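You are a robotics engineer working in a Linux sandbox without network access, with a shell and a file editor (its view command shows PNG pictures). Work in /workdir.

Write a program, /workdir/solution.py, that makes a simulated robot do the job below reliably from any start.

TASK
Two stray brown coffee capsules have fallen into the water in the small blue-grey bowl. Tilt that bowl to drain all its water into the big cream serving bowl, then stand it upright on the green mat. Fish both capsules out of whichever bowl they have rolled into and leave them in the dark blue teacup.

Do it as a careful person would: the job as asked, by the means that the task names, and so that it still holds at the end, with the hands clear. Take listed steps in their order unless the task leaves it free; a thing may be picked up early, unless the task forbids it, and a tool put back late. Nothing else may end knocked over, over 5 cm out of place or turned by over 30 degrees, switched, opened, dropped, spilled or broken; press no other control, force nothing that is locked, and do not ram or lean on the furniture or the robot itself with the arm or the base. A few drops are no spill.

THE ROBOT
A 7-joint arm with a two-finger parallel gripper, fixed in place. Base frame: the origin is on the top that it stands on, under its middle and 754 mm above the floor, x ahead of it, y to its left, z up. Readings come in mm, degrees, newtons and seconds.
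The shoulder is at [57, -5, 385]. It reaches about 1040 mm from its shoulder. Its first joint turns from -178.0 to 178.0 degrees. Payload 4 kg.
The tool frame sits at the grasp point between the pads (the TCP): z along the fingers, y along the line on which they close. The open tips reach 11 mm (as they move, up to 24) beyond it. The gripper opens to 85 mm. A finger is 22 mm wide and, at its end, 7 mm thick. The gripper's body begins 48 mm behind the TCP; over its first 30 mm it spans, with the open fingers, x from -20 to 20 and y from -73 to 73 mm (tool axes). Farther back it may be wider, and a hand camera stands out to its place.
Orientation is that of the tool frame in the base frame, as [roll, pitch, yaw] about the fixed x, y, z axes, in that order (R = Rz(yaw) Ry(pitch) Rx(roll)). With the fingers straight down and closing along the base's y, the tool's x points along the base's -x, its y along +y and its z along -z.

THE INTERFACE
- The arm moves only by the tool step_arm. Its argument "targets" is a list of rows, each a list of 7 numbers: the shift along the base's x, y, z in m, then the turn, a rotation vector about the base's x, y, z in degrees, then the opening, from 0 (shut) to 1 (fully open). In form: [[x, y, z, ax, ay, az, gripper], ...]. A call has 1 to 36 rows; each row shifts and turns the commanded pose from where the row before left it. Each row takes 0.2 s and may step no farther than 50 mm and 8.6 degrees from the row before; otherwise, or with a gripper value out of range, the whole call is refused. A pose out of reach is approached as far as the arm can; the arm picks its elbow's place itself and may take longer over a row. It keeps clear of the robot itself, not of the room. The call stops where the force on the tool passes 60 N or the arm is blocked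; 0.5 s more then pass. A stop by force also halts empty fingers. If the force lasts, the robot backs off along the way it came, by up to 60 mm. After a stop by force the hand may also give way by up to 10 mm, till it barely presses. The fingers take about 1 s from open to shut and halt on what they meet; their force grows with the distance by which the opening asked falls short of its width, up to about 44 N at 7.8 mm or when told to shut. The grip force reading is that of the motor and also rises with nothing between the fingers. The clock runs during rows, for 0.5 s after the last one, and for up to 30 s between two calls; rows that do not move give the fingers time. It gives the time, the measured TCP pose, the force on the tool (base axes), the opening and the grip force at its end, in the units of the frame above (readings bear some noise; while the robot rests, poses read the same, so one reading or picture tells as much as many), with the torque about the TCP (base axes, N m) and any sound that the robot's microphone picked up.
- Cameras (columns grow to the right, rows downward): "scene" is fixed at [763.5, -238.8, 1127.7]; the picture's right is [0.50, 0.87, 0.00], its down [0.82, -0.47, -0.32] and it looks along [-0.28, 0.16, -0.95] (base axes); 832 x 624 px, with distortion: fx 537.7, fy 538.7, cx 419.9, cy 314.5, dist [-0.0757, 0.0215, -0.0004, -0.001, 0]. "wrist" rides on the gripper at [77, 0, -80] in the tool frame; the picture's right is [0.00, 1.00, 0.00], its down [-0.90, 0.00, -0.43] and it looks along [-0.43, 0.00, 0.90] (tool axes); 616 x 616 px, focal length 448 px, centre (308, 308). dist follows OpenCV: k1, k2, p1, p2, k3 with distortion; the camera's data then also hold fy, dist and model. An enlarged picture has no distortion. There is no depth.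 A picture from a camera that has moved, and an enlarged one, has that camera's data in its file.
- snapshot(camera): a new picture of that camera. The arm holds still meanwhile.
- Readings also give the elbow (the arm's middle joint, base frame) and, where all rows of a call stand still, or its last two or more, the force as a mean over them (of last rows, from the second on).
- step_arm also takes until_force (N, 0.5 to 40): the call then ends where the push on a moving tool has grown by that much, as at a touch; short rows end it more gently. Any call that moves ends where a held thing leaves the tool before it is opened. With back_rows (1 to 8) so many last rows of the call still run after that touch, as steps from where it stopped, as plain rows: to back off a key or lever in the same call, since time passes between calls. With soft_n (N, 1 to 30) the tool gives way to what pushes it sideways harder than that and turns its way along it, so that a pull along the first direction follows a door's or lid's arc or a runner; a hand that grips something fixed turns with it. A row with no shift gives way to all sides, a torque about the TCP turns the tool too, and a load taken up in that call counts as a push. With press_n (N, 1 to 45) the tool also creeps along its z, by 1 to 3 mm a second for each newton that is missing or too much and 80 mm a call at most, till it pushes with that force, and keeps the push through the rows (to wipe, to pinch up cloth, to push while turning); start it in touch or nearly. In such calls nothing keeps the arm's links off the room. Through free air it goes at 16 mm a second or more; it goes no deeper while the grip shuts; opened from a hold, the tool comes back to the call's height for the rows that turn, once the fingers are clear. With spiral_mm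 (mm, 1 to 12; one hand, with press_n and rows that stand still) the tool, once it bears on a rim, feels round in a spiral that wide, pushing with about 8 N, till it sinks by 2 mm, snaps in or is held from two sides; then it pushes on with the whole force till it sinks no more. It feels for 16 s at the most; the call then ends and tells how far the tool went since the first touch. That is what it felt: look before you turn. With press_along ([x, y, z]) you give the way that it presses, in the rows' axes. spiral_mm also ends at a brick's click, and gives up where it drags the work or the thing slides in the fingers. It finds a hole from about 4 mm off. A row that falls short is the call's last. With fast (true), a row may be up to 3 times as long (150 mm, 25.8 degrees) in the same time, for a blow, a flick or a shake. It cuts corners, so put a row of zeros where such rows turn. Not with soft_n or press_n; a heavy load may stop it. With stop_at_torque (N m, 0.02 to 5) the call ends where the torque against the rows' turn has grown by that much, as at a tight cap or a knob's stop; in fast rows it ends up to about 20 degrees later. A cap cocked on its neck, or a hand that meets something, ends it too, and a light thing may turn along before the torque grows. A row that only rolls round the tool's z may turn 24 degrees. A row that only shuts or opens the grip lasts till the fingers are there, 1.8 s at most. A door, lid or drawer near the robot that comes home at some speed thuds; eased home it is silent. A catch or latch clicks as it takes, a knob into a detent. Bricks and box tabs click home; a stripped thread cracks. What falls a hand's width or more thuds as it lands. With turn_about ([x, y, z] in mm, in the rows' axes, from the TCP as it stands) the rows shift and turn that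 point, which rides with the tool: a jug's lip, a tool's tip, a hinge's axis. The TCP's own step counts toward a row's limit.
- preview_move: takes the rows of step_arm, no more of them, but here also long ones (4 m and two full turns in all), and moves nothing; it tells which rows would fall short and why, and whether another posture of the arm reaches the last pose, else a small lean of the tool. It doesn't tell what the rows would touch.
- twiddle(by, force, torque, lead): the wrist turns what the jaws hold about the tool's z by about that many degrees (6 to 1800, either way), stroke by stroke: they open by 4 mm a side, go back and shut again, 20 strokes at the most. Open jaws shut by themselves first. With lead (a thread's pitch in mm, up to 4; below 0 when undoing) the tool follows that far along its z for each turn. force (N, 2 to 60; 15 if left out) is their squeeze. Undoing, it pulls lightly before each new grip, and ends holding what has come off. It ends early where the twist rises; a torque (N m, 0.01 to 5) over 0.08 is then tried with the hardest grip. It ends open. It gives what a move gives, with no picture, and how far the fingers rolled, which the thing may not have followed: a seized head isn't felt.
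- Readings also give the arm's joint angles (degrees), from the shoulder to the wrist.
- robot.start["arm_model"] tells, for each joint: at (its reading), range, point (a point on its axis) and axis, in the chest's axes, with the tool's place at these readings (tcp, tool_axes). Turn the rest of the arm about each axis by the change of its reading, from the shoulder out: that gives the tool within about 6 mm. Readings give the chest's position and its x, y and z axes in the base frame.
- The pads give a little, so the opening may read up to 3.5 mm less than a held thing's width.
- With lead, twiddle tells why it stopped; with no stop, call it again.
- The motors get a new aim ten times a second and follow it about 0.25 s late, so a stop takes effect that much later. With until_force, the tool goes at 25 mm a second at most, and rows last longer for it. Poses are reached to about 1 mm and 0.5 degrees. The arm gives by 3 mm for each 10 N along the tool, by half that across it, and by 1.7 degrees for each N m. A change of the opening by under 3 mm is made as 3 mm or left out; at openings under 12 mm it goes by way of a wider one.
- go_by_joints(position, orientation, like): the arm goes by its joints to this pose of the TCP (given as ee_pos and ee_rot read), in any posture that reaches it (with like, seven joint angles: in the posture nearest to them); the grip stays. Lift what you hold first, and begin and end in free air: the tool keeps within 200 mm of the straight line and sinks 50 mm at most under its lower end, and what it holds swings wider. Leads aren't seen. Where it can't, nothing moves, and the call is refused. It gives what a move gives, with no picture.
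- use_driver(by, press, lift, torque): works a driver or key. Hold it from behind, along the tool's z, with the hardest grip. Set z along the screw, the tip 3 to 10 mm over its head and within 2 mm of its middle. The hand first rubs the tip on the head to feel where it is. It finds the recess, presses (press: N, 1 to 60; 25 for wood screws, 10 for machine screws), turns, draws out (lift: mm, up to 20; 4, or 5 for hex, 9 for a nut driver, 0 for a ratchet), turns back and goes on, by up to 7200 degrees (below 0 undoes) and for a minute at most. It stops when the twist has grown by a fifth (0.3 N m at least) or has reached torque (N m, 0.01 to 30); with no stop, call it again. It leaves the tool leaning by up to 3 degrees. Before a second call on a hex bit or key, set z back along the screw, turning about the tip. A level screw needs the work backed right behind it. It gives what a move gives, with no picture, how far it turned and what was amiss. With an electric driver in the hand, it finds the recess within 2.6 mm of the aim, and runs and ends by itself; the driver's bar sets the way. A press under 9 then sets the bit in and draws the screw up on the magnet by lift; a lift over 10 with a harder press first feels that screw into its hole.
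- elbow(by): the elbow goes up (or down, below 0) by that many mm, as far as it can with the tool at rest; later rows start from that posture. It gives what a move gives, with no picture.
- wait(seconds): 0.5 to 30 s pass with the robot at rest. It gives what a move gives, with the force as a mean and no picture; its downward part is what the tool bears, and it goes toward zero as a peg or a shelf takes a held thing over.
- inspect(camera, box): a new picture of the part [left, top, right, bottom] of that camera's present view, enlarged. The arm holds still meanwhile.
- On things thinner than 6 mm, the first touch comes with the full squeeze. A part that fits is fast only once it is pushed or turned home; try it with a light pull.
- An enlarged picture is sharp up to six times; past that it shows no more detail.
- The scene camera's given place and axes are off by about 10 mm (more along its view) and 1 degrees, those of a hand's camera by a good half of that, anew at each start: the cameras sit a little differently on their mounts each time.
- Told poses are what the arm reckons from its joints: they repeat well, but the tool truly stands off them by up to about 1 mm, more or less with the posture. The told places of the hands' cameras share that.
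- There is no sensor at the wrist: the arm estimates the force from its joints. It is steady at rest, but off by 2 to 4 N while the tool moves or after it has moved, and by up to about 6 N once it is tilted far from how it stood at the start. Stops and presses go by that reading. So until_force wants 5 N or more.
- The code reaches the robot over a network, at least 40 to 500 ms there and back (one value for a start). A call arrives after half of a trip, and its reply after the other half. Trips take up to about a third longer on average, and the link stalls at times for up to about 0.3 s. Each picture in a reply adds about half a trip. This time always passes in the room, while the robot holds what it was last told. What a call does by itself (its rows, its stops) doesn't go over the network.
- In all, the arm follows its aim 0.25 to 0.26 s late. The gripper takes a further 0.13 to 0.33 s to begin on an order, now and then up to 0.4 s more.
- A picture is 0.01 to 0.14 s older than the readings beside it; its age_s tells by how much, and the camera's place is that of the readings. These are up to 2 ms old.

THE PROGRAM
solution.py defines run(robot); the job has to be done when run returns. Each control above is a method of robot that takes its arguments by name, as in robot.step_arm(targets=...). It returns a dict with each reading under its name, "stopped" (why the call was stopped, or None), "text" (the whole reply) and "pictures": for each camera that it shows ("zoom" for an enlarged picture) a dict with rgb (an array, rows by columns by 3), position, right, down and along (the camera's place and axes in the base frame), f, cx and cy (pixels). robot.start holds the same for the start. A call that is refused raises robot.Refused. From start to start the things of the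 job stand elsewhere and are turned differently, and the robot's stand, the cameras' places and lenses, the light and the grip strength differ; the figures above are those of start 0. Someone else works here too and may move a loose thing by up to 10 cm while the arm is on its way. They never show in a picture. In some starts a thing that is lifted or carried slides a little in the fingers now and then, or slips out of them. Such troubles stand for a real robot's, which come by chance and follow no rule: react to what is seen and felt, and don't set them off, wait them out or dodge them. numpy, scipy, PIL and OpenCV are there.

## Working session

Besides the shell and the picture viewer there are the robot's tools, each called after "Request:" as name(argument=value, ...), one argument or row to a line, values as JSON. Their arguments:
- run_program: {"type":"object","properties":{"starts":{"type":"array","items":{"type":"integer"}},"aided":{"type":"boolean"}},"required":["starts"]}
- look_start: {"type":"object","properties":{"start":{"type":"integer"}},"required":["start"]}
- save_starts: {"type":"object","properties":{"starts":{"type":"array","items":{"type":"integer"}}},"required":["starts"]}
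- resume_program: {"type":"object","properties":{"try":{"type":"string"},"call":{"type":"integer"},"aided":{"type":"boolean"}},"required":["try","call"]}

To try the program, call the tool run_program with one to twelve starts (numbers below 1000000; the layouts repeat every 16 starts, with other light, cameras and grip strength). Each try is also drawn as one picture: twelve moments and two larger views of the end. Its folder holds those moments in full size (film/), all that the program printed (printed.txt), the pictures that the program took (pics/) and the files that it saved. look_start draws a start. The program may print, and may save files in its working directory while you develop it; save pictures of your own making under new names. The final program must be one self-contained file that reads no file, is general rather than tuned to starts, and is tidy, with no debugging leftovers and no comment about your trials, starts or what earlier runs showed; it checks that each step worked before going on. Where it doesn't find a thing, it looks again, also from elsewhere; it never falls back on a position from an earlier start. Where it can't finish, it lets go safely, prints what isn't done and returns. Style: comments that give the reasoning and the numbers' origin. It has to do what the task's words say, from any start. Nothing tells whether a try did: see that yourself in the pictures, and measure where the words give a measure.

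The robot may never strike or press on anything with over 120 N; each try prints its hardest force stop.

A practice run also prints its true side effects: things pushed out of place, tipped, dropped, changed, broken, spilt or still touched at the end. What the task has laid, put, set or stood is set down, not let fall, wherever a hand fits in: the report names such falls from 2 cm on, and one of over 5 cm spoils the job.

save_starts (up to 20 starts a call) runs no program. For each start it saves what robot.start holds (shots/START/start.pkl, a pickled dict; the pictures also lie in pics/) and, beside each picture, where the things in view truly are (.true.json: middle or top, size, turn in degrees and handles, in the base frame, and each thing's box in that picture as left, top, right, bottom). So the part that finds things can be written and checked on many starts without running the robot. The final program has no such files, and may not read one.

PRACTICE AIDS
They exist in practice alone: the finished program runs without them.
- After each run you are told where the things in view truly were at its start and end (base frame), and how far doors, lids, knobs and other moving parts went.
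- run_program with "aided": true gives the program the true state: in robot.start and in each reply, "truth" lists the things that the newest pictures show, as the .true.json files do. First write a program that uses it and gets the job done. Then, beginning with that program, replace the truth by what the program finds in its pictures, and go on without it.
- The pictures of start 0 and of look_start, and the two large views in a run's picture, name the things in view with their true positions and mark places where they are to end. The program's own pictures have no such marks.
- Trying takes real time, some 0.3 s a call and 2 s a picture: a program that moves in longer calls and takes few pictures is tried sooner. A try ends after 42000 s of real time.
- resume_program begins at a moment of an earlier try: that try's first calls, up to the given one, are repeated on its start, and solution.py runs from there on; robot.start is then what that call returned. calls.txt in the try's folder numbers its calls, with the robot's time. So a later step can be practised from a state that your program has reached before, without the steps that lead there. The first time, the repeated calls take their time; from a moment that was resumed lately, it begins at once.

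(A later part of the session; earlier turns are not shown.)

```bash
cd /workdir; mkdir -p dev; python3 -c "
import pickle,json,numpy as np
from PIL import Image
ims=[]
for s in range(20):
    d=pickle.load(open(f'shots/{s}/start.pkl','rb'))
    t=json.load(open(f'shots/{s}/pics/000_scene.true.json'))
    c=d['pictures']['scene']
    print('==',s,d['ee_pos'],d['ee_rot'],d['joint angles'],d['chest position'],d['arm_model']['point'][1],'cam',c['position'],c['along'],c['f'],c['rgb'].shape,c.get('dist'), d['pictures']['wrist']['f'],d['pictures']['wrist']['rgb'].shape, d['pictures']['wrist']['position'],d['pictures']['wrist']['along'])
    for th in t['things']: print('    ',{k:v for k,v in th.items() if k!='box'})
    ims.append(c['rgb'])
for k in range(5):
    W=Image.new('RGB',(832*2,624*2))
    for i in range(4):
        W.paste(Image.fromarray(ims[k*4+i]),((i%2)*832,(i//2)*624))
    W.save(f'dev/m{k}.png')
"
```

```text
== 0 [332.8, -317.2, 464.5] [-180.0, 0.0, -179.9] [-31.9, 14.7, 24.0, 79.6, -5.9, 87.0, -124.4] [-0.0, -0.1, 384.8] [57.2, -4.6, 0.0] cam [ 763.5 -238.8 1127.7] [-0.2769  0.1602 -0.9474] 537.7 (624, 832, 3) [-0.0757  0.0215 -0.0004 -0.001   0.    ] 447.8 (616, 616, 3) [ 256.  -316.8  543.1] [ 4.303e-01  9.000e-04 -9.027e-01]
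     {'name': 'washing-up bowl', 'centre': [447.0, -84.0, 26.0], 'size': [170.0, 166.0, 61.0], 'yaw': -6.0, 'tilt': 0, 'foot_top_z': [-4.0, 57.0]}
     {'name': 'serving bowl', 'centre': [853.0, -130.0, 46.0], 'size': [250.0, 246.0, 100.0], 'yaw': -2.0, 'tilt': 0, 'foot_top_z': [-4.0, 96.0]}
     {'name': 'table mat', 'top': [339.0, 179.0, 2.0], 'size': [232.0, 172.0], 'yaw': -6.0}
     {'name': 'coffee capsule', 'centre': [467.0, -86.0, 28.0], 'size': [37.0, 37.0, 27.0], 'yaw': -28.0, 'tilt': 65, 'foot_top_z': [-1.0, 57.0]}
     {'name': 'teacup', 'centre': [820.0, 91.0, 27.0], 'size': [112.0, 86.0, 62.0], 'yaw': 107.0, 'tilt': 0, 'foot_top_z': [-4.0, 58.0], 'handles': [[805.0, 141.0, 36.0]]}
     {'name': 'coffee capsule', 'centre': [427.0, -82.0, 28.0], 'size': [37.0, 37.0, 27.0], 'yaw': -25.0, 'tilt': 64, 'foot_top_z': [-1.0, 57.0]}
== 1 [421.0, -151.0, 432.1] [-180.0, 0.1, 180.0] [19.9, 14.8, 55.9, 90.5, -12.4, 81.2, -143.1] [-0.2, 0.1, 384.9] [61.8, -5.1, 0.0] cam [ 625.1   16.9 1118.6] [-0.162  -0.0138 -0.9867] 574.4 (624, 832, 3) [-0.0757  0.0215 -0.0004 -0.001   0.    ] 447.8 (616, 616, 3) [ 344.2 -150.3  510.5] [ 4.319e-01 -3.000e-04 -9.019e-01]
     {'name': 'washing-up bowl', 'centre': [434.0, -60.0, 22.0], 'size': [170.0, 166.0, 61.0], 'yaw': -5.0, 'tilt': 0, 'foot_top_z': [-8.0, 53.0]}
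     {'name': 'serving bowl', 'centre': [713.0, -116.0, 42.0], 'size': [250.0, 246.0, 100.0], 'yaw': -180.0, 'tilt': 0, 'foot_top_z': [-8.0, 92.0]}
     {'name': 'table mat', 'top': [320.0, 200.0, -2.0], 'size': [232.0, 172.0], 'yaw': -5.0}
     {'name': 'coffee capsule', 'centre': [454.0, -62.0, 22.0], 'size': [37.0, 37.0, 27.0], 'yaw': -28.0, 'tilt': 65, 'foot_top_z': [-7.0, 52.0]}
     {'name': 'teacup', 'centre': [771.0, 123.0, 23.0], 'size': [112.0, 86.0, 62.0], 'yaw': -55.0, 'tilt': 0, 'foot_top_z': [-8.0, 54.0], 'handles': [[801.0, 80.0, 32.0]]}
     {'name': 'coffee capsule', 'centre': [414.0, -59.0, 22.0], 'size': [37.0, 37.0, 27.0], 'yaw': -24.0, 'tilt': 64, 'foot_top_z': [-7.0, 51.0]}
== 2 [414.0, 351.1, 409.0] [-179.9, 0.0, 180.0] [46.9, 26.4, 3.9, 71.5, -1.7, 82.2, 136.8] [0.2, -0.1, 384.9] [63.9, -3.7, 0.0] cam [ 708.1  121.6 1179.2] [-0.1268 -0.0101 -0.9919] 493.2 (624, 832, 3) [-0.0757  0.0215 -0.0004 -0.001   0.    ] 447.8 (616, 616, 3) [337.6 351.7 487.9] [ 0.4306 -0.001  -0.9025]
     {'name': 'washing-up bowl', 'centre': [462.0, -27.0, 22.0], 'size': [170.0, 166.0, 61.0], 'yaw': -3.0, 'tilt': 0, 'foot_top_z': [-8.0, 53.0]}
     {'name': 'serving bowl', 'centre': [912.0, -68.0, 42.0], 'size': [250.0, 246.0, 100.0], 'yaw': -107.0, 'tilt': 0, 'foot_top_z': [-8.0, 92.0]}
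     {'name': 'table mat', 'top': [342.0, 230.0, -2.0], 'size': [232.0, 172.0], 'yaw': -3.0}
     {'name': 'coffee capsule', 'centre': [481.0, -29.0, 23.0], 'size': [37.0, 37.0, 27.0], 'yaw': -26.0, 'tilt': 65, 'foot_top_z': [-6.0, 53.0]}
     {'name': 'teacup', 'centre': [784.0, 174.0, 23.0], 'size': [112.0, 86.0, 62.0], 'yaw': -71.0, 'tilt': 0, 'foot_top_z': [-8.0, 54.0], 'handles': [[801.0, 124.0, 32.0]]}
     {'name': 'coffee capsule', 'centre': [441.0, -26.0, 23.0], 'size': [37.0, 37.0, 27.0], 'yaw': -23.0, 'tilt': 64, 'foot_top_z': [-6.0, 53.0]}
     {'name': 'clip jar clasp', 'centre': [397.0, 405.0, 55.0], 'handles': [[397.0, 397.0, 75.0]], 'moves': 'turns', 'axis': [1.0, -0.06, 0.0], 'pivot': [398.0, 411.0, 38.0], 'now': 0.0, 'shut_open': [0.0, 140.0]}
     {'name': 'clip jar lid', 'centre': [400.0, 453.0, 57.0], 'handles': [[427.0, 431.0, 58.0]], 'moves': 'turns', 'axis': [-1.0, 0.06, 0.0], 'pivot': [403.0, 496.0, 39.0], 'now': -0.0, 'shut_open': [0.0, 215.0]}
     {'name': 'wine glass', 'centre': [262.0, 405.0, 71.0], 'size': [66.0, 66.0, 158.0], 'yaw': -3.0, 'tilt': 0, 'foot_top_z': [-8.0, 150.0]}
     {'name': 'water jug', 'centre': [571.0, 452.0, 97.0], 'size': [175.0, 119.0, 210.0], 'yaw': -13.0, 'tilt': 0, 'foot_top_z': [-8.0, 202.0], 'handles': [[649.0, 433.0, 125.0]]}
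     {'name': 'wine glass', 'centre': [278.0, 500.0, 71.0], 'size': [66.0, 66.0, 158.0], 'yaw': -3.0, 'tilt': 0, 'foot_top_z': [-8.0, 150.0]}
     {'name': 'clip jar', 'centre': [400.0, 453.0, 21.0], 'size': [89.0, 68.0, 58.0], 'yaw': 87.0, 'tilt': 0, 'foot_top_z': [-8.0, 50.0]}
     {'name': 'teacup', 'centre': [551.0, 298.0, 23.0], 'size': [112.0, 86.0, 62.0], 'yaw': -33.0, 'tilt': 0, 'foot_top_z': [-8.0, 54.0], 'handles': [[595.0, 269.0, 32.0]]}
     {'name': 'table mat', 'centre': [342.0, 230.0, -5.0], 'size': [290.0, 215.0, 6.0], 'yaw': -3.0, 'tilt': 0, 'foot_top_z': [-8.0, -2.0]}
== 3 [516.0, -62.7, 416.0] [180.0, 0.1, 180.0] [24.2, 25.5, 51.1, 80.0, -19.8, 83.6, -153.7] [-0.1, -0.2, 384.8] [62.2, -4.9, 0.0] cam [ 380.4  327.2 1096.3] [ 0.0283 -0.2777 -0.9602] 716.4 (624, 832, 3) [-0.0757  0.0215 -0.0004 -0.001   0.    ] 447.8 (616, 616, 3) [439.3 -62.5 494.7] [ 0.4319  0.002  -0.902 ]
     {'name': 'washing-up bowl', 'centre': [401.0, -7.0, 25.0], 'size': [170.0, 166.0, 61.0], 'yaw': -3.0, 'tilt': 0, 'foot_top_z': [-6.0, 55.0]}
     {'name': 'serving bowl', 'centre': [718.0, -32.0, 44.0], 'size': [250.0, 246.0, 100.0], 'yaw': 87.0, 'tilt': 0, 'foot_top_z': [-6.0, 94.0]}
     {'name': 'table mat', 'top': [278.0, 249.0, 0.0], 'size': [232.0, 172.0], 'yaw': -3.0}
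     {'name': 'coffee capsule', 'centre': [421.0, -8.0, 31.0], 'size': [37.0, 37.0, 27.0], 'yaw': -26.0, 'tilt': 63, 'foot_top_z': [2.0, 60.0]}
     {'name': 'teacup', 'centre': [761.0, 181.0, 25.0], 'size': [112.0, 86.0, 62.0], 'yaw': -174.0, 'tilt': 0, 'foot_top_z': [-6.0, 56.0], 'handles': [[709.0, 176.0, 34.0]]}
     {'name': 'coffee capsule', 'centre': [381.0, -6.0, 31.0], 'size': [37.0, 37.0, 27.0], 'yaw': -9.0, 'tilt': 64, 'foot_top_z': [5.0, 57.0]}
== 4 [455.3, 59.7, 440.7] [-180.0, 0.0, 179.9] [-34.6, 22.6, -63.4, 84.8, 20.2, 85.0, 151.2] [0.0, 0.1, 384.8] [56.9, -4.4, 0.0] cam [ 585.6  283.8 1148.3] [-0.0546 -0.171  -0.9838] 611.1 (624, 832, 3) [-0.0757  0.0215 -0.0004 -0.001   0.    ] 447.8 (616, 616, 3) [378.9  60.1 519.2] [ 4.296e-01  5.000e-04 -9.030e-01]
     {'name': 'washing-up bowl', 'centre': [480.0, 39.0, 30.0], 'size': [170.0, 166.0, 61.0], 'yaw': 7.0, 'tilt': 0, 'foot_top_z': [-1.0, 60.0]}
     {'name': 'serving bowl', 'centre': [876.0, 72.0, 49.0], 'size': [250.0, 246.0, 100.0], 'yaw': 8.0, 'tilt': 0, 'foot_top_z': [-1.0, 99.0]}
     {'name': 'table mat', 'top': [317.0, 272.0, 5.0], 'size': [232.0, 172.0], 'yaw': 7.0}
     {'name': 'coffee capsule', 'centre': [500.0, 41.0, 30.0], 'size': [37.0, 37.0, 27.0], 'yaw': -16.0, 'tilt': 64, 'foot_top_z': [1.0, 60.0]}
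     {'name': 'teacup', 'centre': [760.0, 252.0, 30.0], 'size': [112.0, 86.0, 62.0], 'yaw': 6.0, 'tilt': 0, 'foot_top_z': [-1.0, 61.0], 'handles': [[813.0, 258.0, 39.0]]}
     {'name': 'coffee capsule', 'centre': [460.0, 36.0, 30.0], 'size': [37.0, 37.0, 27.0], 'yaw': -12.0, 'tilt': 64, 'foot_top_z': [1.0, 59.0]}
== 5 [307.8, 342.7, 428.7] [179.9, 0.1, 180.0] [50.9, 15.6, -4.0, 84.0, 1.1, 80.3, 125.0] [-0.1, 0.2, 384.9] [64.2, -3.4, 0.0] cam [ 545.7   87.1 1115.4] [-0.0854  0.0219 -0.9961] 542.9 (624, 832, 3) [-0.0757  0.0215 -0.0004 -0.001   0.    ] 447.8 (616, 616, 3) [231.1 343.2 507.5] [ 0.4319  0.0031 -0.9019]
     {'name': 'washing-up bowl', 'centre': [469.0, -7.0, 22.0], 'size': [170.0, 166.0, 61.0], 'yaw': 0.0, 'tilt': 0, 'foot_top_z': [-8.0, 53.0]}
     {'name': 'serving bowl', 'centre': [739.0, 4.0, 42.0], 'size': [250.0, 246.0, 100.0], 'yaw': 0.0, 'tilt': 0, 'foot_top_z': [-8.0, 92.0]}
     {'name': 'table mat', 'top': [333.0, 242.0, -2.0], 'size': [232.0, 172.0], 'yaw': 0.0}
     {'name': 'coffee capsule', 'centre': [489.0, -7.0, 27.0], 'size': [37.0, 37.0, 27.0], 'yaw': -23.0, 'tilt': 65, 'foot_top_z': [-3.0, 56.0]}
     {'name': 'teacup', 'centre': [801.0, 210.0, 23.0], 'size': [112.0, 86.0, 62.0], 'yaw': 92.0, 'tilt': 0, 'foot_top_z': [-8.0, 54.0], 'handles': [[799.0, 262.0, 32.0]]}
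     {'name': 'coffee capsule', 'centre': [449.0, -8.0, 27.0], 'size': [37.0, 37.0, 27.0], 'yaw': -10.0, 'tilt': 64, 'foot_top_z': [0.0, 53.0]}
     {'name': 'wine glass', 'centre': [243.0, 412.0, 71.0], 'size': [66.0, 66.0, 158.0], 'yaw': 0.0, 'tilt': 0, 'foot_top_z': [-8.0, 150.0]}
     {'name': 'clip jar clasp', 'centre': [378.0, 420.0, 56.0], 'handles': [[378.0, 413.0, 75.0]], 'moves': 'turns', 'axis': [1.0, 0.0, 0.0], 'pivot': [378.0, 427.0, 38.0], 'now': 0.0, 'shut_open': [0.0, 140.0]}
     {'name': 'wine glass', 'centre': [252.0, 507.0, 71.0], 'size': [66.0, 66.0, 158.0], 'yaw': 0.0, 'tilt': 0, 'foot_top_z': [-8.0, 150.0]}
     {'name': 'clip jar lid', 'centre': [378.0, 468.0, 58.0], 'handles': [[406.0, 448.0, 58.0]], 'moves': 'turns', 'axis': [-1.0, 0.0, 0.0], 'pivot': [377.0, 511.0, 39.0], 'now': -0.0, 'shut_open': [0.0, 215.0]}
     {'name': 'clip jar', 'centre': [378.0, 468.0, 21.0], 'size': [89.0, 68.0, 58.0], 'yaw': 90.0, 'tilt': 0, 'foot_top_z': [-8.0, 50.0]}
     {'name': 'water jug', 'centre': [548.0, 478.0, 97.0], 'size': [175.0, 119.0, 210.0], 'yaw': -10.0, 'tilt': 0, 'foot_top_z': [-8.0, 202.0], 'handles': [[627.0, 464.0, 125.0]]}
     {'name': 'table mat', 'centre': [333.0, 242.0, -5.0], 'size': [290.0, 215.0, 6.0], 'yaw': 0.0, 'tilt': 0, 'foot_top_z': [-8.0, -2.0]}
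== 6 [309.3, 289.1, 466.6] [180.0, 0.0, 179.8] [47.5, 9.4, -1.8, 84.9, 0.3, 85.7, 130.5] [-0.0, -0.1, 384.8] [64.0, -3.6, 0.0] cam [ 638.   -31.6 1073.6] [-0.2345  0.2084 -0.9495] 681.4 (624, 832, 3) [-0.0757  0.0215 -0.0004 -0.001   0.    ] 447.8 (616, 616, 3) [232.7 289.8 545.4] [ 0.4285 -0.0019 -0.9035]
     {'name': 'washing-up bowl', 'centre': [422.0, 39.0, 26.0], 'size': [170.0, 166.0, 61.0], 'yaw': 4.0, 'tilt': 0, 'foot_top_z': [-4.0, 57.0]}
     {'name': 'serving bowl', 'centre': [719.0, 50.0, 46.0], 'size': [250.0, 246.0, 100.0], 'yaw': 179.0, 'tilt': 0, 'foot_top_z': [-4.0, 96.0]}
     {'name': 'table mat', 'top': [271.0, 280.0, 2.0], 'size': [232.0, 172.0], 'yaw': 4.0}
     {'name': 'coffee capsule', 'centre': [441.0, 40.0, 32.0], 'size': [37.0, 37.0, 27.0], 'yaw': -13.0, 'tilt': 63, 'foot_top_z': [5.0, 59.0]}
     {'name': 'teacup', 'centre': [722.0, 296.0, 27.0], 'size': [112.0, 86.0, 62.0], 'yaw': 3.0, 'tilt': 0, 'foot_top_z': [-4.0, 58.0], 'handles': [[774.0, 298.0, 36.0]]}
     {'name': 'coffee capsule', 'centre': [402.0, 38.0, 32.0], 'size': [37.0, 37.0, 27.0], 'yaw': 6.0, 'tilt': 63, 'foot_top_z': [9.0, 56.0]}
     {'name': 'wine glass', 'centre': [171.0, 444.0, 75.0], 'size': [66.0, 66.0, 158.0], 'yaw': 4.0, 'tilt': 0, 'foot_top_z': [-4.0, 154.0]}
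     {'name': 'clip jar clasp', 'centre': [305.0, 461.0, 60.0], 'handles': [[305.0, 453.0, 79.0]], 'moves': 'turns', 'axis': [1.0, 0.06, 0.0], 'pivot': [304.0, 467.0, 42.0], 'now': 0.0, 'shut_open': [0.0, 140.0]}
== 7 [396.2, 233.4, 465.1] [-180.0, 0.0, -179.9] [22.5, 14.0, -16.1, 80.1, 3.8, 86.4, 141.6] [0.1, -0.0, 384.8] [62.1, -5.0, 0.0] cam [ 399.9 -137.3 1119.9] [ 0.0974  0.1678 -0.981 ] 624.1 (624, 832, 3) [-0.0757  0.0215 -0.0004 -0.001   0.    ] 447.8 (616, 616, 3) [319.5 233.7 543.7] [ 4.293e-01  1.000e-04 -9.032e-01]
     {'name': 'washing-up bowl', 'centre': [448.0, -63.0, 27.0], 'size': [170.0, 166.0, 61.0], 'yaw': -7.0, 'tilt': 0, 'foot_top_z': [-3.0, 58.0]}
     {'name': 'serving bowl', 'centre': [791.0, -121.0, 47.0], 'size': [250.0, 246.0, 100.0], 'yaw': -179.0, 'tilt': 0, 'foot_top_z': [-3.0, 97.0]}
     {'name': 'table mat', 'top': [343.0, 201.0, 3.0], 'size': [232.0, 172.0], 'yaw': -7.0}
     {'name': 'coffee capsule', 'centre': [467.0, -66.0, 32.0], 'size': [37.0, 37.0, 27.0], 'yaw': -29.0, 'tilt': 65, 'foot_top_z': [2.0, 61.0]}
     {'name': 'teacup', 'centre': [842.0, 111.0, 28.0], 'size': [112.0, 86.0, 62.0], 'yaw': 81.0, 'tilt': 0, 'foot_top_z': [-3.0, 59.0], 'handles': [[851.0, 163.0, 37.0]]}
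     {'name': 'coffee capsule', 'centre': [427.0, -61.0, 32.0], 'size': [37.0, 37.0, 27.0], 'yaw': -28.0, 'tilt': 65, 'foot_top_z': [2.0, 61.0]}
     {'name': 'wine glass', 'centre': [274.0, 380.0, 76.0], 'size': [66.0, 66.0, 158.0], 'yaw': -7.0, 'tilt': 0, 'foot_top_z': [-3.0, 155.0]}
     {'name': 'clip jar clasp', 'centre': [409.0, 372.0, 61.0], 'handles': [[408.0, 365.0, 80.0]], 'moves': 'turns', 'axis': [0.99, -0.12, 0.0], 'pivot': [409.0, 378.0, 43.0], 'now': 0.0, 'shut_open': [0.0, 140.0]}
     {'name': 'clip jar lid', 'centre': [414.0, 420.0, 63.0], 'handles': [[440.0, 396.0, 63.0]], 'moves': 'turns', 'axis': [-0.99, 0.12, 0.0], 'pivot': [419.0, 462.0, 44.0], 'now': -0.0, 'shut_open': [0.0, 215.0]}
== 8 [445.6, 114.0, 474.3] [179.9, 0.1, -180.0] [-15.0, 16.4, -43.2, 79.2, 11.1, 88.6, 152.7] [0.1, -0.1, 384.8] [58.6, -5.2, 0.0] cam [ 646.6  156.5 1120.6] [-0.1903 -0.0421 -0.9808] 572.5 (624, 832, 3) [-0.0757  0.0215 -0.0004 -0.001   0.    ] 447.8 (616, 616, 3) [368.7 114.2 553. ] [ 0.433   0.0024 -0.9014]
     {'name': 'washing-up bowl', 'centre': [437.0, 33.0, 25.0], 'size': [170.0, 166.0, 61.0], 'yaw': 4.0, 'tilt': 0, 'foot_top_z': [-5.0, 56.0]}
     {'name': 'serving bowl', 'centre': [690.0, 39.0, 45.0], 'size': [250.0, 246.0, 100.0], 'yaw': -171.0, 'tilt': 0, 'foot_top_z': [-5.0, 95.0]}
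     {'name': 'table mat', 'top': [284.0, 272.0, 1.0], 'size': [232.0, 172.0], 'yaw': 4.0}
     {'name': 'coffee capsule', 'centre': [456.0, 34.0, 32.0], 'size': [37.0, 37.0, 27.0], 'yaw': 24.0, 'tilt': 64, 'foot_top_z': [5.0, 58.0]}
     {'name': 'teacup', 'centre': [756.0, 263.0, 26.0], 'size': [112.0, 86.0, 62.0], 'yaw': 162.0, 'tilt': 0, 'foot_top_z': [-5.0, 57.0], 'handles': [[706.0, 279.0, 35.0]]}
     {'name': 'coffee capsule', 'centre': [417.0, 31.0, 32.0], 'size': [37.0, 37.0, 27.0], 'yaw': 0.0, 'tilt': 63, 'foot_top_z': [8.0, 56.0]}
== 9 [437.3, 322.6, 405.8] [179.9, 0.1, -180.0] [36.6, 26.4, -6.4, 72.4, 2.9, 81.3, 137.3] [-0.2, -0.2, 384.8] [63.2, -4.3, 0.0] cam [ 498.1   15.3 1152.1] [-0.0342  0.1045 -0.9939] 706.0 (624, 832, 3) [-0.0757  0.0215 -0.0004 -0.001   0.    ] 447.8 (616, 616, 3) [360.7 323.  484.3] [ 0.4312  0.003  -0.9023]
     {'name': 'washing-up bowl', 'centre': [477.0, 15.0, 26.0], 'size': [170.0, 166.0, 61.0], 'yaw': 0.0, 'tilt': 0, 'foot_top_z': [-4.0, 57.0]}
     {'name': 'serving bowl', 'centre': [747.0, 25.0, 46.0], 'size': [250.0, 246.0, 100.0], 'yaw': 0.0, 'tilt': 0, 'foot_top_z': [-4.0, 96.0]}
     {'name': 'table mat', 'top': [342.0, 264.0, 2.0], 'size': [232.0, 172.0], 'yaw': 0.0}
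     {'name': 'coffee capsule', 'centre': [497.0, 14.0, 33.0], 'size': [37.0, 37.0, 27.0], 'yaw': -22.0, 'tilt': 66, 'foot_top_z': [4.0, 63.0]}
     {'name': 'teacup', 'centre': [838.0, 238.0, 27.0], 'size': [112.0, 86.0, 62.0], 'yaw': -153.0, 'tilt': 0, 'foot_top_z': [-4.0, 58.0], 'handles': [[792.0, 214.0, 36.0]]}
     {'name': 'coffee capsule', 'centre': [457.0, 14.0, 33.0], 'size': [37.0, 37.0, 27.0], 'yaw': 8.0, 'tilt': 64, 'foot_top_z': [6.0, 60.0]}
< truncated lines 91-108 >
....4, -3.1, 0.0] cam [ 399.8  -53.  1127.1] [ 0.0312  0.2035 -0.9786] 707.9 (624, 832, 3) [-0.0757  0.0215 -0.0004 -0.001   0.    ] 447.8 (616, 616, 3) [203.2 350.8 460.3] [ 4.300e-01 -2.000e-04 -9.028e-01]
     {'name': 'washing-up bowl', 'centre': [420.0, -21.0, 25.0], 'size': [170.0, 166.0, 61.0], 'yaw': -1.0, 'tilt': 0, 'foot_top_z': [-6.0, 55.0]}
     {'name': 'serving bowl', 'centre': [690.0, -16.0, 44.0], 'size': [250.0, 246.0, 100.0], 'yaw': -1.0, 'tilt': 0, 'foot_top_z': [-6.0, 94.0]}
     {'name': 'table mat', 'top': [290.0, 231.0, 0.0], 'size': [232.0, 172.0], 'yaw': -1.0}
     {'name': 'coffee capsule', 'centre': [440.0, -22.0, 28.0], 'size': [37.0, 37.0, 27.0], 'yaw': -24.0, 'tilt': 64, 'foot_top_z': [-1.0, 58.0]}
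     {'name': 'teacup', 'centre': [777.0, 182.0, 25.0], 'size': [112.0, 86.0, 62.0], 'yaw': -160.0, 'tilt': 0, 'foot_top_z': [-6.0, 56.0], 'handles': [[727.0, 164.0, 35.0]]}
     {'name': 'coffee capsule', 'centre': [400.0, -21.0, 28.0], 'size': [37.0, 37.0, 27.0], 'yaw': -15.0, 'tilt': 62, 'foot_top_z': [0.0, 57.0]}
     {'name': 'wine glass', 'centre': [203.0, 403.0, 73.0], 'size': [66.0, 66.0, 158.0], 'yaw': -1.0, 'tilt': 0, 'foot_top_z': [-6.0, 152.0]}
     {'name': 'clip jar clasp', 'centre': [338.0, 408.0, 58.0], 'handles': [[338.0, 401.0, 77.0]], 'moves': 'turns', 'axis': [1.0, -0.02, 0.0], 'pivot': [338.0, 415.0, 40.0], 'now': 0.0, 'shut_open': [0.0, 140.0]}
     {'name': 'wine glass', 'centre': [214.0, 498.0, 73.0], 'size': [66.0, 66.0, 158.0], 'yaw': -1.0, 'tilt': 0, 'foot_top_z': [-6.0, 152.0]}
     {'name': 'clip jar lid', 'centre': [339.0, 456.0, 60.0], 'handles': [[366.0, 435.0, 60.0]], 'moves': 'turns', 'axis': [-1.0, 0.02, 0.0], 'pivot': [339.0, 499.0, 41.0], 'now': -0.0, 'shut_open': [0.0, 215.0]}
     {'name': 'clip jar', 'centre': [339.0, 456.0, 23.0], 'size': [89.0, 68.0, 58.0], 'yaw': 89.0, 'tilt': 0, 'foot_top_z': [-6.0, 52.0]}
     {'name': 'water jug', 'centre': [509.0, 462.0, 99.0], 'size': [175.0, 119.0, 210.0], 'yaw': -11.0, 'tilt': 0, 'foot_top_z': [-6.0, 204.0], 'handles': [[588.0, 447.0, 128.0]]}
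     {'name': 'table mat', 'centre': [290.0, 231.0, -3.0], 'size': [290.0, 215.0, 6.0], 'yaw': -1.0, 'tilt': 0, 'foot_top_z': [-6.0, 0.0]}
     {'name': 'teacup', 'centre': [496.0, 308.0, 25.0], 'size': [112.0, 86.0, 62.0], 'yaw': -31.0, 'tilt': 0, 'foot_top_z': [-6.0, 56.0], 'handles': [[541.0, 281.0, 35.0]]}
     {'name': 'candle snuffer', 'centre': [122.0, 286.0, 16.0], 'size': [238.0, 31.0, 44.0], 'yaw': 87.0, 'tilt': 0, 'foot_top_z': [-7.0, 38.0]}
== 12 [431.5, -159.0, 460.7] [180.0, 0.0, -180.0] [10.3, 14.4, 44.9, 83.4, -10.2, 86.4, -145.7] [0.1, 0.0, 384.7] [61.0, -5.3, 0.0] cam [ 751.7   77.1 1427.9] [-0.2102 -0.0226 -0.9774] 718.8 (624, 832, 3) [-0.0757  0.0215 -0.0004 -0.001   0.    ] 447.8 (616, 616, 3) [ 354.9 -158.5  539.3] [ 4.319e-01  2.000e-04 -9.019e-01]
     {'name': 'washing-up bowl', 'centre': [441.0, -2.0, 21.0], 'size': [170.0, 166.0, 61.0], 'yaw': 1.0, 'tilt': 0, 'foot_top_z': [-10.0, 51.0]}
     {'name': 'serving bowl', 'centre': [735.0, -8.0, 40.0], 'size': [250.0, 246.0, 100.0], 'yaw': 81.0, 'tilt': 0, 'foot_top_z': [-10.0, 90.0]}
     {'name': 'table mat', 'top': [302.0, 246.0, -4.0], 'size': [232.0, 172.0], 'yaw': 1.0}
     {'name': 'coffee capsule', 'centre': [461.0, -2.0, 23.0], 'size': [37.0, 37.0, 27.0], 'yaw': -22.0, 'tilt': 65, 'foot_top_z': [-7.0, 52.0]}
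     {'name': 'teacup', 'centre': [742.0, 234.0, 21.0], 'size': [112.0, 86.0, 62.0], 'yaw': -89.0, 'tilt': 0, 'foot_top_z': [-10.0, 52.0], 'handles': [[743.0, 182.0, 31.0]]}
     {'name': 'coffee capsule', 'centre': [421.0, -2.0, 23.0], 'size': [37.0, 37.0, 27.0], 'yaw': -18.0, 'tilt': 64, 'foot_top_z': [-7.0, 52.0]}
== 13 [406.0, -168.5, 435.0] [180.0, 0.0, -180.0] [4.6, 11.2, 38.1, 90.7, -6.9, 80.6, -145.9] [-0.2, -0.0, 384.6] [60.4, -5.4, 0.0] cam [ 531.9  207.6 1134.6] [-0.086  -0.1246 -0.9885] 629.8 (624, 832, 3) [-0.0757  0.0215 -0.0004 -0.001   0.    ] 447.8 (616, 616, 3) [ 329.4 -168.   513.8] [ 0.4319 -0.0014 -0.9019]
     {'name': 'washing-up bowl', 'centre': [448.0, -22.0, 28.0], 'size': [170.0, 166.0, 61.0], 'yaw': 1.0, 'tilt': 0, 'foot_top_z': [-3.0, 58.0]}
     {'name': 'serving bowl', 'centre': [717.0, -7.0, 47.0], 'size': [250.0, 246.0, 100.0], 'yaw': 1.0, 'tilt': 0, 'foot_top_z': [-3.0, 97.0]}
     {'name': 'table mat', 'top': [308.0, 225.0, 3.0], 'size': [232.0, 172.0], 'yaw': 1.0}
     {'name': 'coffee capsule', 'centre': [468.0, -22.0, 29.0], 'size': [37.0, 37.0, 27.0], 'yaw': -21.0, 'tilt': 64, 'foot_top_z': [-1.0, 58.0]}
     {'name': 'teacup', 'centre': [773.0, 198.0, 28.0], 'size': [112.0, 86.0, 62.0], 'yaw': -114.0, 'tilt': 0, 'foot_top_z': [-3.0, 59.0], 'handles': [[751.0, 150.0, 38.0]]}
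     {'name': 'coffee capsule', 'centre': [427.0, -23.0, 29.0], 'size': [37.0, 37.0, 27.0], 'yaw': -19.0, 'tilt': 64, 'foot_top_z': [-1.0, 58.0]}
== 14 [538.4, 69.7, 370.2] [180.0, 0.0, -179.9] [-22.4, 35.4, -54.5, 78.9, 28.6, 80.1, 148.3] [-0.2, -0.1, 384.9] [57.9, -5.0, 0.0] cam [ 438.9  318.9 1118.1] [ 0.0087 -0.2508 -0.968 ] 736.8 (624, 832, 3) [-0.0757  0.0215 -0.0004 -0.001   0.    ] 447.8 (616, 616, 3) [461.9  70.  448.9] [ 4.299e-01 -6.000e-04 -9.029e-01]
     {'name': 'washing-up bowl', 'centre': [458.0, -21.0, 27.0], 'size': [170.0, 166.0, 61.0], 'yaw': -1.0, 'tilt': 0, 'foot_top_z': [-4.0, 57.0]}
     {'name': 'serving bowl', 'centre': [728.0, -17.0, 46.0], 'size': [250.0, 246.0, 100.0], 'yaw': -1.0, 'tilt': 0, 'foot_top_z': [-4.0, 96.0]}
     {'name': 'table mat', 'top': [328.0, 231.0, 2.0], 'size': [232.0, 172.0], 'yaw': -1.0}
     {'name': 'coffee capsule', 'centre': [478.0, -22.0, 28.0], 'size': [37.0, 37.0, 27.0], 'yaw': -24.0, 'tilt': 64, 'foot_top_z': [-1.0, 57.0]}
     {'name': 'teacup', 'centre': [802.0, 185.0, 27.0], 'size': [112.0, 86.0, 62.0], 'yaw': -33.0, 'tilt': 0, 'foot_top_z': [-4.0, 58.0], 'handles': [[846.0, 156.0, 37.0]]}
     {'name': 'coffee capsule', 'centre': [438.0, -21.0, 28.0], 'size': [37.0, 37.0, 27.0], 'yaw': -21.0, 'tilt': 64, 'foot_top_z': [-1.0, 57.0]}
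     {'name': 'blueberry', 'centre': [519.0, 152.0, 6.0], 'size': [12.0, 12.0, 10.0], 'yaw': 159.0, 'tilt': 0, 'foot_top_z': [1.0, 11.0]}
     {'name': 'redcurrant', 'centre': [543.0, 151.0, 5.0], 'size': [10.0, 10.0, 8.0], 'yaw': -161.0, 'tilt': 0, 'foot_top_z': [1.0, 10.0]}
     {'name': 'blueberry', 'centre': [532.0, 172.0, 6.0], 'size': [12.0, 12.0, 10.0], 'yaw': -121.0, 'tilt': 0, 'foot_top_z': [1.0, 11.0]}
     {'name': 'blueberry', 'centre': [556.0, 172.0, 6.0], 'size': [12.0, 12.0, 10.0], 'yaw': -1.0, 'tilt': 0, 'foot_top_z': [1.0, 11.0]}
     {'name': 'redcurrant', 'centre': [508.0, 173.0, 5.0], 'size': [10.0, 10.0, 8.0], 'yaw': 119.0, 'tilt': 0, 'foot_top_z': [1.0, 10.0]}
     {'name': 'berry dish', 'centre': [532.0, 172.0, 7.0], 'size': [112.0, 109.0, 21.0], 'yaw': -1.0, 'tilt': 0, 'foot_top_z': [-4.0, 18.0]}
     {'name': 'blueberry', 'centre': [520.0, 193.0, 6.0], 'size': [12.0, 12.0, 10.0], 'yaw': 79.0, 'tilt': 0, 'foot_top_z': [1.0, 11.0]}
     {'name': 'redcurrant', 'centre': [544.0, 193.0, 5.0], 'size': [10.0, 10.0, 8.0], 'yaw': 39.0, 'tilt': 0, 'foot_top_z': [1.0, 10.0]}
     {'name': 'teaspoon', 'centre': [632.0, 195.0, 3.0], 'size': [140.0, 29.0, 14.0], 'yaw': 89.0, 'tilt': 0, 'foot_top_z': [-4.0, 10.0], 'handles': [[632.0, 176.0, 3.0]]}
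     {'name': 'teaspoon', 'centre': [677.0, 194.0, 3.0], 'size': [140.0, 29.0, 14.0], 'yaw': 93.0, 'tilt': 0, 'foot_top_z': [-4.0, 10.0], 'handles': [[678.0, 175.0, 3.0]]}
== 15 [445.1, -168.4, 395.1] [180.0, 0.0, -179.8] [11.4, 19.8, 49.1, 90.6, -15.2, 76.5, -140.2] [-0.0, -0.1, 384.8] [61.1, -5.3, 0.0] cam [ 586.5  138.6 1125.3] [-0.1325 -0.0536 -0.9897] 585.8 (624, 832, 3) [-0.0757  0.0215 -0.0004 -0.001   0.    ] 447.8 (616, 616, 3) [ 368.4 -168.2  473.8] [ 0.4314 -0.0014 -0.9022]
     {'name': 'washing-up bowl', 'centre': [416.0, -13.0, 26.0], 'size': [170.0, 166.0, 61.0], 'yaw': -3.0, 'tilt': 0, 'foot_top_z': [-5.0, 56.0]}
     {'name': 'serving bowl', 'centre': [686.0, -15.0, 45.0], 'size': [250.0, 246.0, 100.0], 'yaw': -3.0, 'tilt': 0, 'foot_top_z': [-5.0, 95.0]}
     {'name': 'table mat', 'top': [292.0, 243.0, 1.0], 'size': [232.0, 172.0], 'yaw': -3.0}
     {'name': 'coffee capsule', 'centre': [435.0, -14.0, 29.0], 'size': [37.0, 37.0, 27.0], 'yaw': -26.0, 'tilt': 64, 'foot_top_z': [0.0, 58.0]}
     {'name': 'teacup', 'centre': [767.0, 172.0, 26.0], 'size': [112.0, 86.0, 62.0], 'yaw': 171.0, 'tilt': 0, 'foot_top_z': [-5.0, 57.0], 'handles': [[716.0, 180.0, 36.0]]}
     {'name': 'coffee capsule', 'centre': [395.0, -12.0, 29.0], 'size': [37.0, 37.0, 27.0], 'yaw': -21.0, 'tilt': 64, 'foot_top_z': [0.0, 58.0]}
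== 16 [424.4, -223.7, 386.5] [-180.0, 0.0, -180.0] [-13.4, 18.0, 25.1, 89.9, -7.8, 73.8, -140.4] [0.1, -0.1, 384.6] [58.8, -5.2, 0.0] cam [ 862.3   10.8 1106.2] [-0.29   -0.0278 -0.9566] 518.4 (624, 832, 3) [-0.0757  0.0215 -0.0004 -0.001   0.    ] 447.8 (616, 616, 3) [ 347.6 -223.3  465.3] [ 0.4315 -0.0013 -0.9021]
     {'name': 'washing-up bowl', 'centre': [447.0, -84.0, 26.0], 'size': [170.0, 166.0, 61.0], 'yaw': -6.0, 'tilt': 0, 'foot_top_z': [-4.0, 57.0]}
     {'name': 'serving bowl', 'centre': [853.0, -130.0, 46.0], 'size': [250.0, 246.0, 100.0], 'yaw': -2.0, 'tilt': 0, 'foot_top_z': [-4.0, 96.0]}
     {'name': 'table mat', 'top': [339.0, 179.0, 2.0], 'size': [232.0, 172.0], 'yaw': -6.0}
     {'name': 'coffee capsule', 'centre': [467.0, -86.0, 27.0], 'size': [37.0, 37.0, 27.0], 'yaw': -28.0, 'tilt': 65, 'foot_top_z': [-3.0, 56.0]}
     {'name': 'teacup', 'centre': [820.0, 91.0, 27.0], 'size': [112.0, 86.0, 62.0], 'yaw': 107.0, 'tilt': 0, 'foot_top_z': [-4.0, 58.0], 'handles': [[805.0, 141.0, 36.0]]}
     {'name': 'coffee capsule', 'centre': [427.0, -82.0, 27.0], 'size': [37.0, 37.0, 27.0], 'yaw': -25.0, 'tilt': 64, 'foot_top_z': [-2.0, 56.0]}
== 17 [454.3, 298.0, 412.6] [179.9, 0.0, -180.0] [31.7, 26.1, -8.7, 71.7, 3.8, 82.4, 140.0] [-0.0, 0.0, 384.9] [62.8, -4.6, 0.0] cam [ 499.9 -169.5 1112.7] [-0.0346  0.193  -0.9806] 774.1 (624, 832, 3) [-0.0757  0.0215 -0.0004 -0.001   0.    ] 447.8 (616, 616, 3) [377.8 298.6 491.4] [ 0.4312  0.0012 -0.9023]
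     {'name': 'washing-up bowl', 'centre': [434.0, -60.0, 30.0], 'size': [170.0, 166.0, 61.0], 'yaw': -5.0, 'tilt': 0, 'foot_top_z': [-1.0, 60.0]}
     {'name': 'serving bowl', 'centre': [713.0, -116.0, 49.0], 'size': [250.0, 246.0, 100.0], 'yaw': -180.0, 'tilt': 0, 'foot_top_z': [-1.0, 99.0]}
     {'name': 'table mat', 'top': [320.0, 200.0, 5.0], 'size': [232.0, 172.0], 'yaw': -5.0}
     {'name': 'coffee capsule', 'centre': [454.0, -62.0, 30.0], 'size': [37.0, 37.0, 27.0], 'yaw': -28.0, 'tilt': 64, 'foot_top_z': [1.0, 60.0]}
     {'name': 'teacup', 'centre': [771.0, 123.0, 30.0], 'size': [112.0, 86.0, 62.0], 'yaw': -55.0, 'tilt': 0, 'foot_top_z': [-1.0, 61.0], 'handles': [[801.0, 80.0, 40.0]]}
     {'name': 'coffee capsule', 'centre': [414.0, -59.0, 30.0], 'size': [37.0, 37.0, 27.0], 'yaw': -24.0, 'tilt': 64, 'foot_top_z': [1.0, 59.0]}
     {'name': 'water jug', 'centre': [554.0, 417.0, 104.0], 'size': [175.0, 119.0, 210.0], 'yaw': -15.0, 'tilt': 0, 'foot_top_z': [-1.0, 209.0], 'handles': [[632.0, 396.0, 133.0]]}
     {'name': 'clip jar clasp', 'centre': [380.0, 374.0, 63.0], 'handles': [[379.0, 366.0, 82.0]], 'moves': 'turns', 'axis': [1.0, -0.08, 0.0], 'pivot': [381.0, 380.0, 45.0], 'now': 0.0, 'shut_open': [0.0, 140.0]}
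     {'name': 'clip jar lid', 'centre': [384.0, 422.0, 65.0], 'handles': [[410.0, 399.0, 65.0]], 'moves': 'turns', 'axis': [-1.0, 0.08, 0.0], 'pivot': [387.0, 464.0, 46.0], 'now': -0.0, 'shut_open': [0.0, 215.0]}
     {'name': 'teacup', 'centre': [531.0, 263.0, 30.0], 'size': [112.0, 86.0, 62.0], 'yaw': -35.0, 'tilt': 0, 'foot_top_z': [-1.0, 61.0], 'handles': [[574.0, 233.0, 40.0]]}
     {'name': 'wine glass', 'centre': [245.0, 377.0, 78.0], 'size': [66.0, 66.0, 158.0], 'yaw': -5.0, 'tilt': 0, 'foot_top_z': [-1.0, 157.0]}
     {'name': 'clip jar', 'centre': [384.0, 422.0, 28.0], 'size': [89.0, 68.0, 58.0], 'yaw': 85.0, 'tilt': 0, 'foot_top_z': [-1.0, 57.0]}
     {'name': 'wine glass', 'centre': [263.0, 471.0, 78.0], 'size': [66.0, 66.0, 158.0], 'yaw': -5.0, 'tilt': 0, 'foot_top_z': [-1.0, 157.0]}
     {'name': 'milk jug', 'centre': [674.0, 291.0, 49.0], 'size': [115.0, 75.0, 100.0], 'yaw': -25.0, 'tilt': 0, 'foot_top_z': [-1.0, 99.0], 'handles': [[723.0, 269.0, 63.0]]}
     {'name': 'blueberry', 'centre': [510.0, 150.0, 9.0], 'size': [12.0, 12.0, 10.0], 'yaw': 75.0, 'tilt': 0, 'foot_top_z': [4.0, 14.0]}
     {'name': 'redcurrant', 'centre': [534.0, 148.0, 8.0], 'size': [10.0, 10.0, 8.0], 'yaw': 35.0, 'tilt': 0, 'foot_top_z': [4.0, 13.0]}
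== 18 [425.1, -175.0, 424.8] [179.9, 0.1, -180.0] [11.8, 16.4, 50.6, 89.1, -12.9, 80.6, -140.2] [-0.0, -0.1, 384.8] [61.1, -5.3, 0.0] cam [ 720.3  188.7 1170.7] [-0.1398 -0.1413 -0.98  ] 625.6 (624, 832, 3) [-0.0757  0.0215 -0.0004 -0.001   0.    ] 447.8 (616, 616, 3) [ 348.2 -174.6  503.5] [ 4.300e-01  7.000e-04 -9.029e-01]
     {'name': 'washing-up bowl', 'centre': [462.0, -27.0, 23.0], 'size': [170.0, 166.0, 61.0], 'yaw': -3.0, 'tilt': 0, 'foot_top_z': [-8.0, 53.0]}
     {'name': 'serving bowl', 'centre': [912.0, -68.0, 42.0], 'size': [250.0, 246.0, 100.0], 'yaw': -107.0, 'tilt': 0, 'foot_top_z': [-8.0, 92.0]}
     {'name': 'table mat', 'top': [342.0, 230.0, -2.0], 'size': [232.0, 172.0], 'yaw': -3.0}
     {'name': 'coffee capsule', 'centre': [481.0, -29.0, 28.0], 'size': [37.0, 37.0, 27.0], 'yaw': -23.0, 'tilt': 62, 'foot_top_z': [0.0, 56.0]}
     {'name': 'teacup', 'centre': [784.0, 174.0, 23.0], 'size': [112.0, 86.0, 62.0], 'yaw': -71.0, 'tilt': 0, 'foot_top_z': [-8.0, 54.0], 'handles': [[801.0, 124.0, 32.0]]}
     {'name': 'coffee capsule', 'centre': [441.0, -26.0, 28.0], 'size': [37.0, 37.0, 27.0], 'yaw': -18.0, 'tilt': 63, 'foot_top_z': [-1.0, 57.0]}
== 19 [415.2, -198.0, 402.4] [-180.0, 0.0, -179.9] [-4.9, 15.0, 32.0, 91.7, -8.2, 75.6, -141.9] [0.0, -0.0, 384.8] [59.5, -5.4, 0.0] cam [ 525.3  341.1 1091.1] [-0.0993 -0.2571 -0.9613] 648.4 (624, 832, 3) [-0.0757  0.0215 -0.0004 -0.001   0.    ] 447.8 (616, 616, 3) [ 338.4 -197.7  481.2] [ 0.4314  0.0018 -0.9021]
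     {'name': 'washing-up bowl', 'centre': [401.0, -7.0, 24.0], 'size': [170.0, 166.0, 61.0], 'yaw': -3.0, 'tilt': 0, 'foot_top_z': [-6.0, 55.0]}
     {'name': 'serving bowl', 'centre': [718.0, -32.0, 44.0], 'size': [250.0, 246.0, 100.0], 'yaw': 87.0, 'tilt': 0, 'foot_top_z': [-6.0, 94.0]}
     {'name': 'table mat', 'top': [278.0, 249.0, 0.0], 'size': [232.0, 172.0], 'yaw': -3.0}
     {'name': 'coffee capsule', 'centre': [421.0, -8.0, 29.0], 'size': [37.0, 37.0, 27.0], 'yaw': -25.0, 'tilt': 64, 'foot_top_z': [0.0, 58.0]}
     {'name': 'teacup', 'centre': [761.0, 181.0, 25.0], 'size': [112.0, 86.0, 62.0], 'yaw': -174.0, 'tilt': 0, 'foot_top_z': [-6.0, 56.0], 'handles': [[709.0, 176.0, 34.0]]}
     {'name': 'coffee capsule', 'centre': [381.0, -6.0, 29.0], 'size': [37.0, 37.0, 27.0], 'yaw': -15.0, 'tilt': 63, 'foot_top_z': [1.0, 57.0]}
```

View /workdir/dev/m0.png

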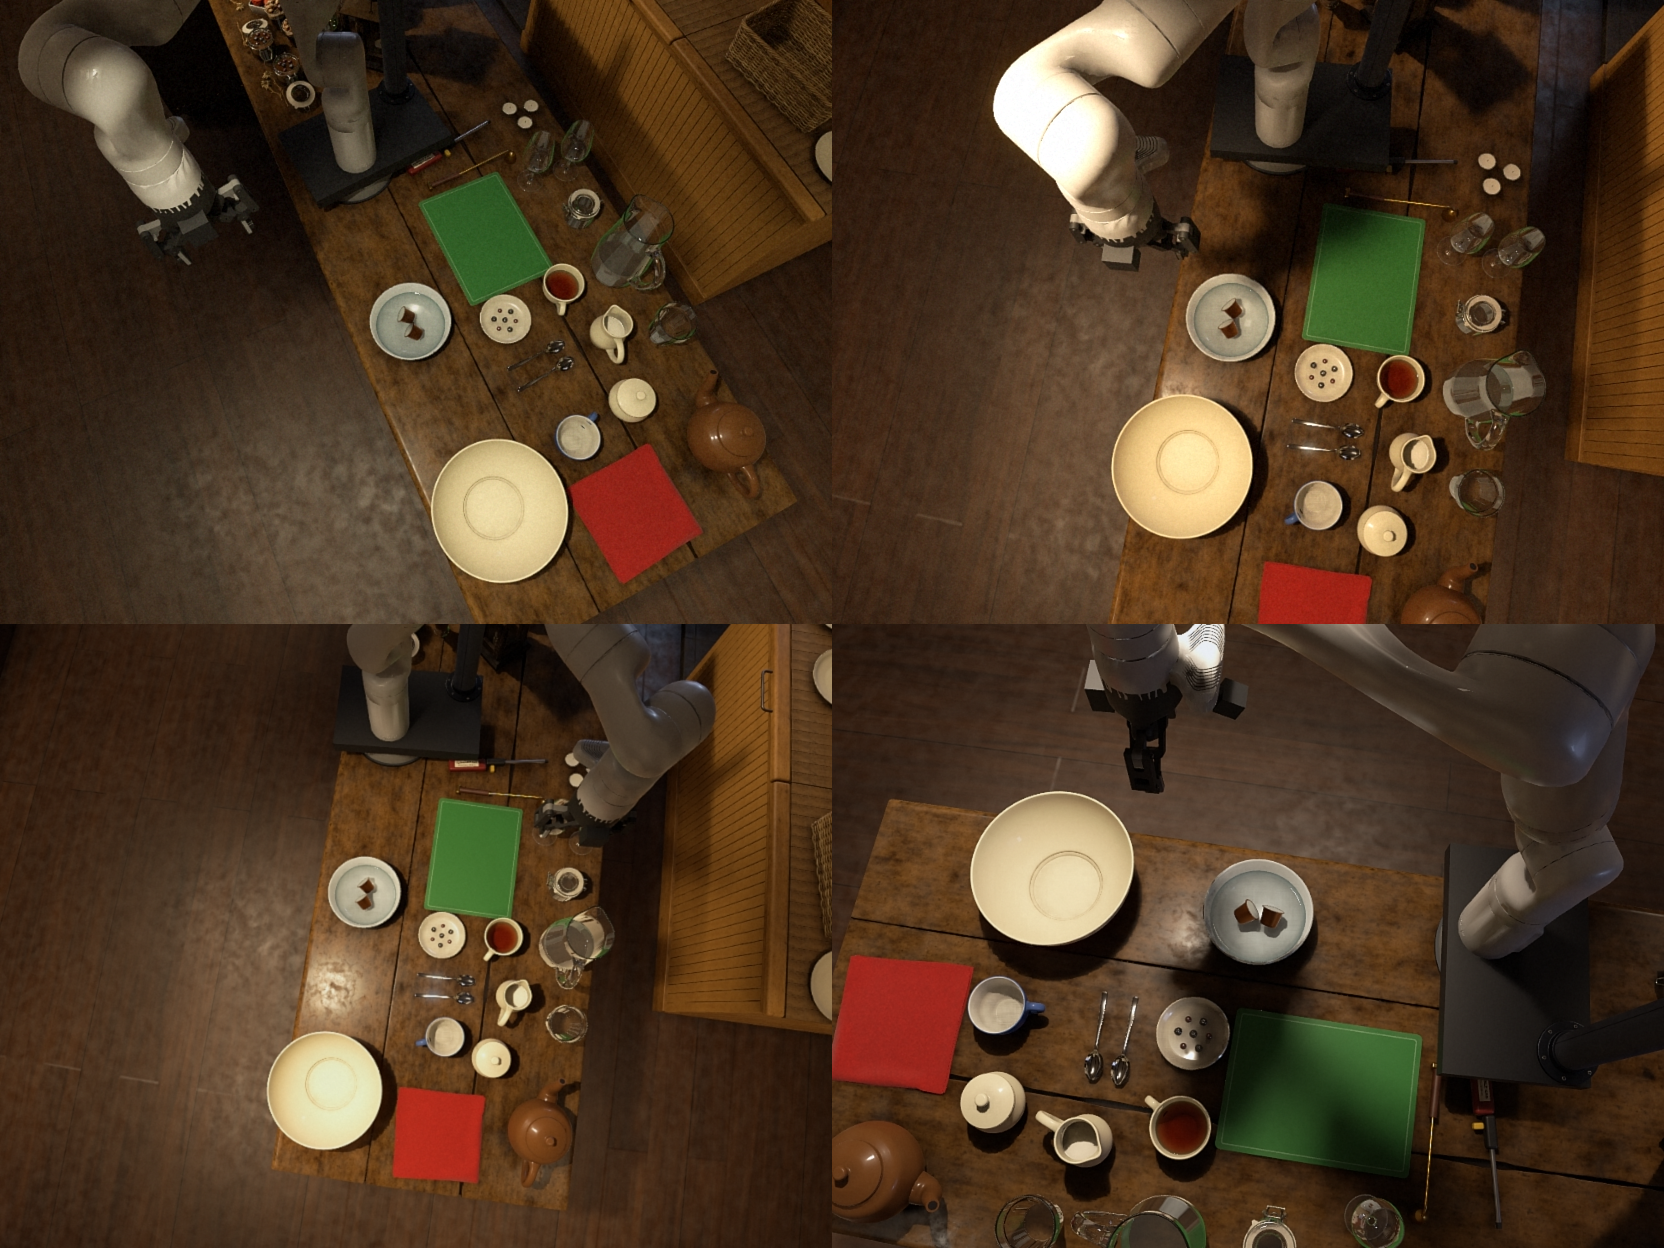

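```bash
cd /workdir; python3 -c "
import pickle,json,numpy as np
from PIL import Image
W=Image.new('RGB',(416*4,312*4))
for i,s in enumerate(range(4,20)):
    d=pickle.load(open(f'shots/{s}/start.pkl','rb'))
    W.paste(Image.fromarray(d['pictures']['scene']['rgb']).resize((416,312),Image.LANCZOS),((i%4)*416,(i//4)*312))
W.save('dev/m1.png')
W=Image.new('RGB',(616*3,616*2))
for i,s in enumerate([1,3,4,8,14,7]):
    d=pickle.load(open(f'shots/{s}/start.pkl','rb'))
    W.paste(Image.fromarray(d['pictures']['wrist']['rgb']),((i%3)*616,(i//3)*616))
W.save('dev/m2.png')
"; python3 -c "
import cv2, scipy, numpy; print(cv2.__version__, scipy.__version__, numpy.__version__)
import importlib
for m in ['matplotlib','mujoco','sklearn','torch','skimage']:
    try: importlib.import_module(m); print(m,'ok')
    except Exception as e: print(m,'no')
"
```

```text
4.12.0 1.16.1 2.3.5
matplotlib no
mujoco ok
sklearn no
torch no
skimage no
```

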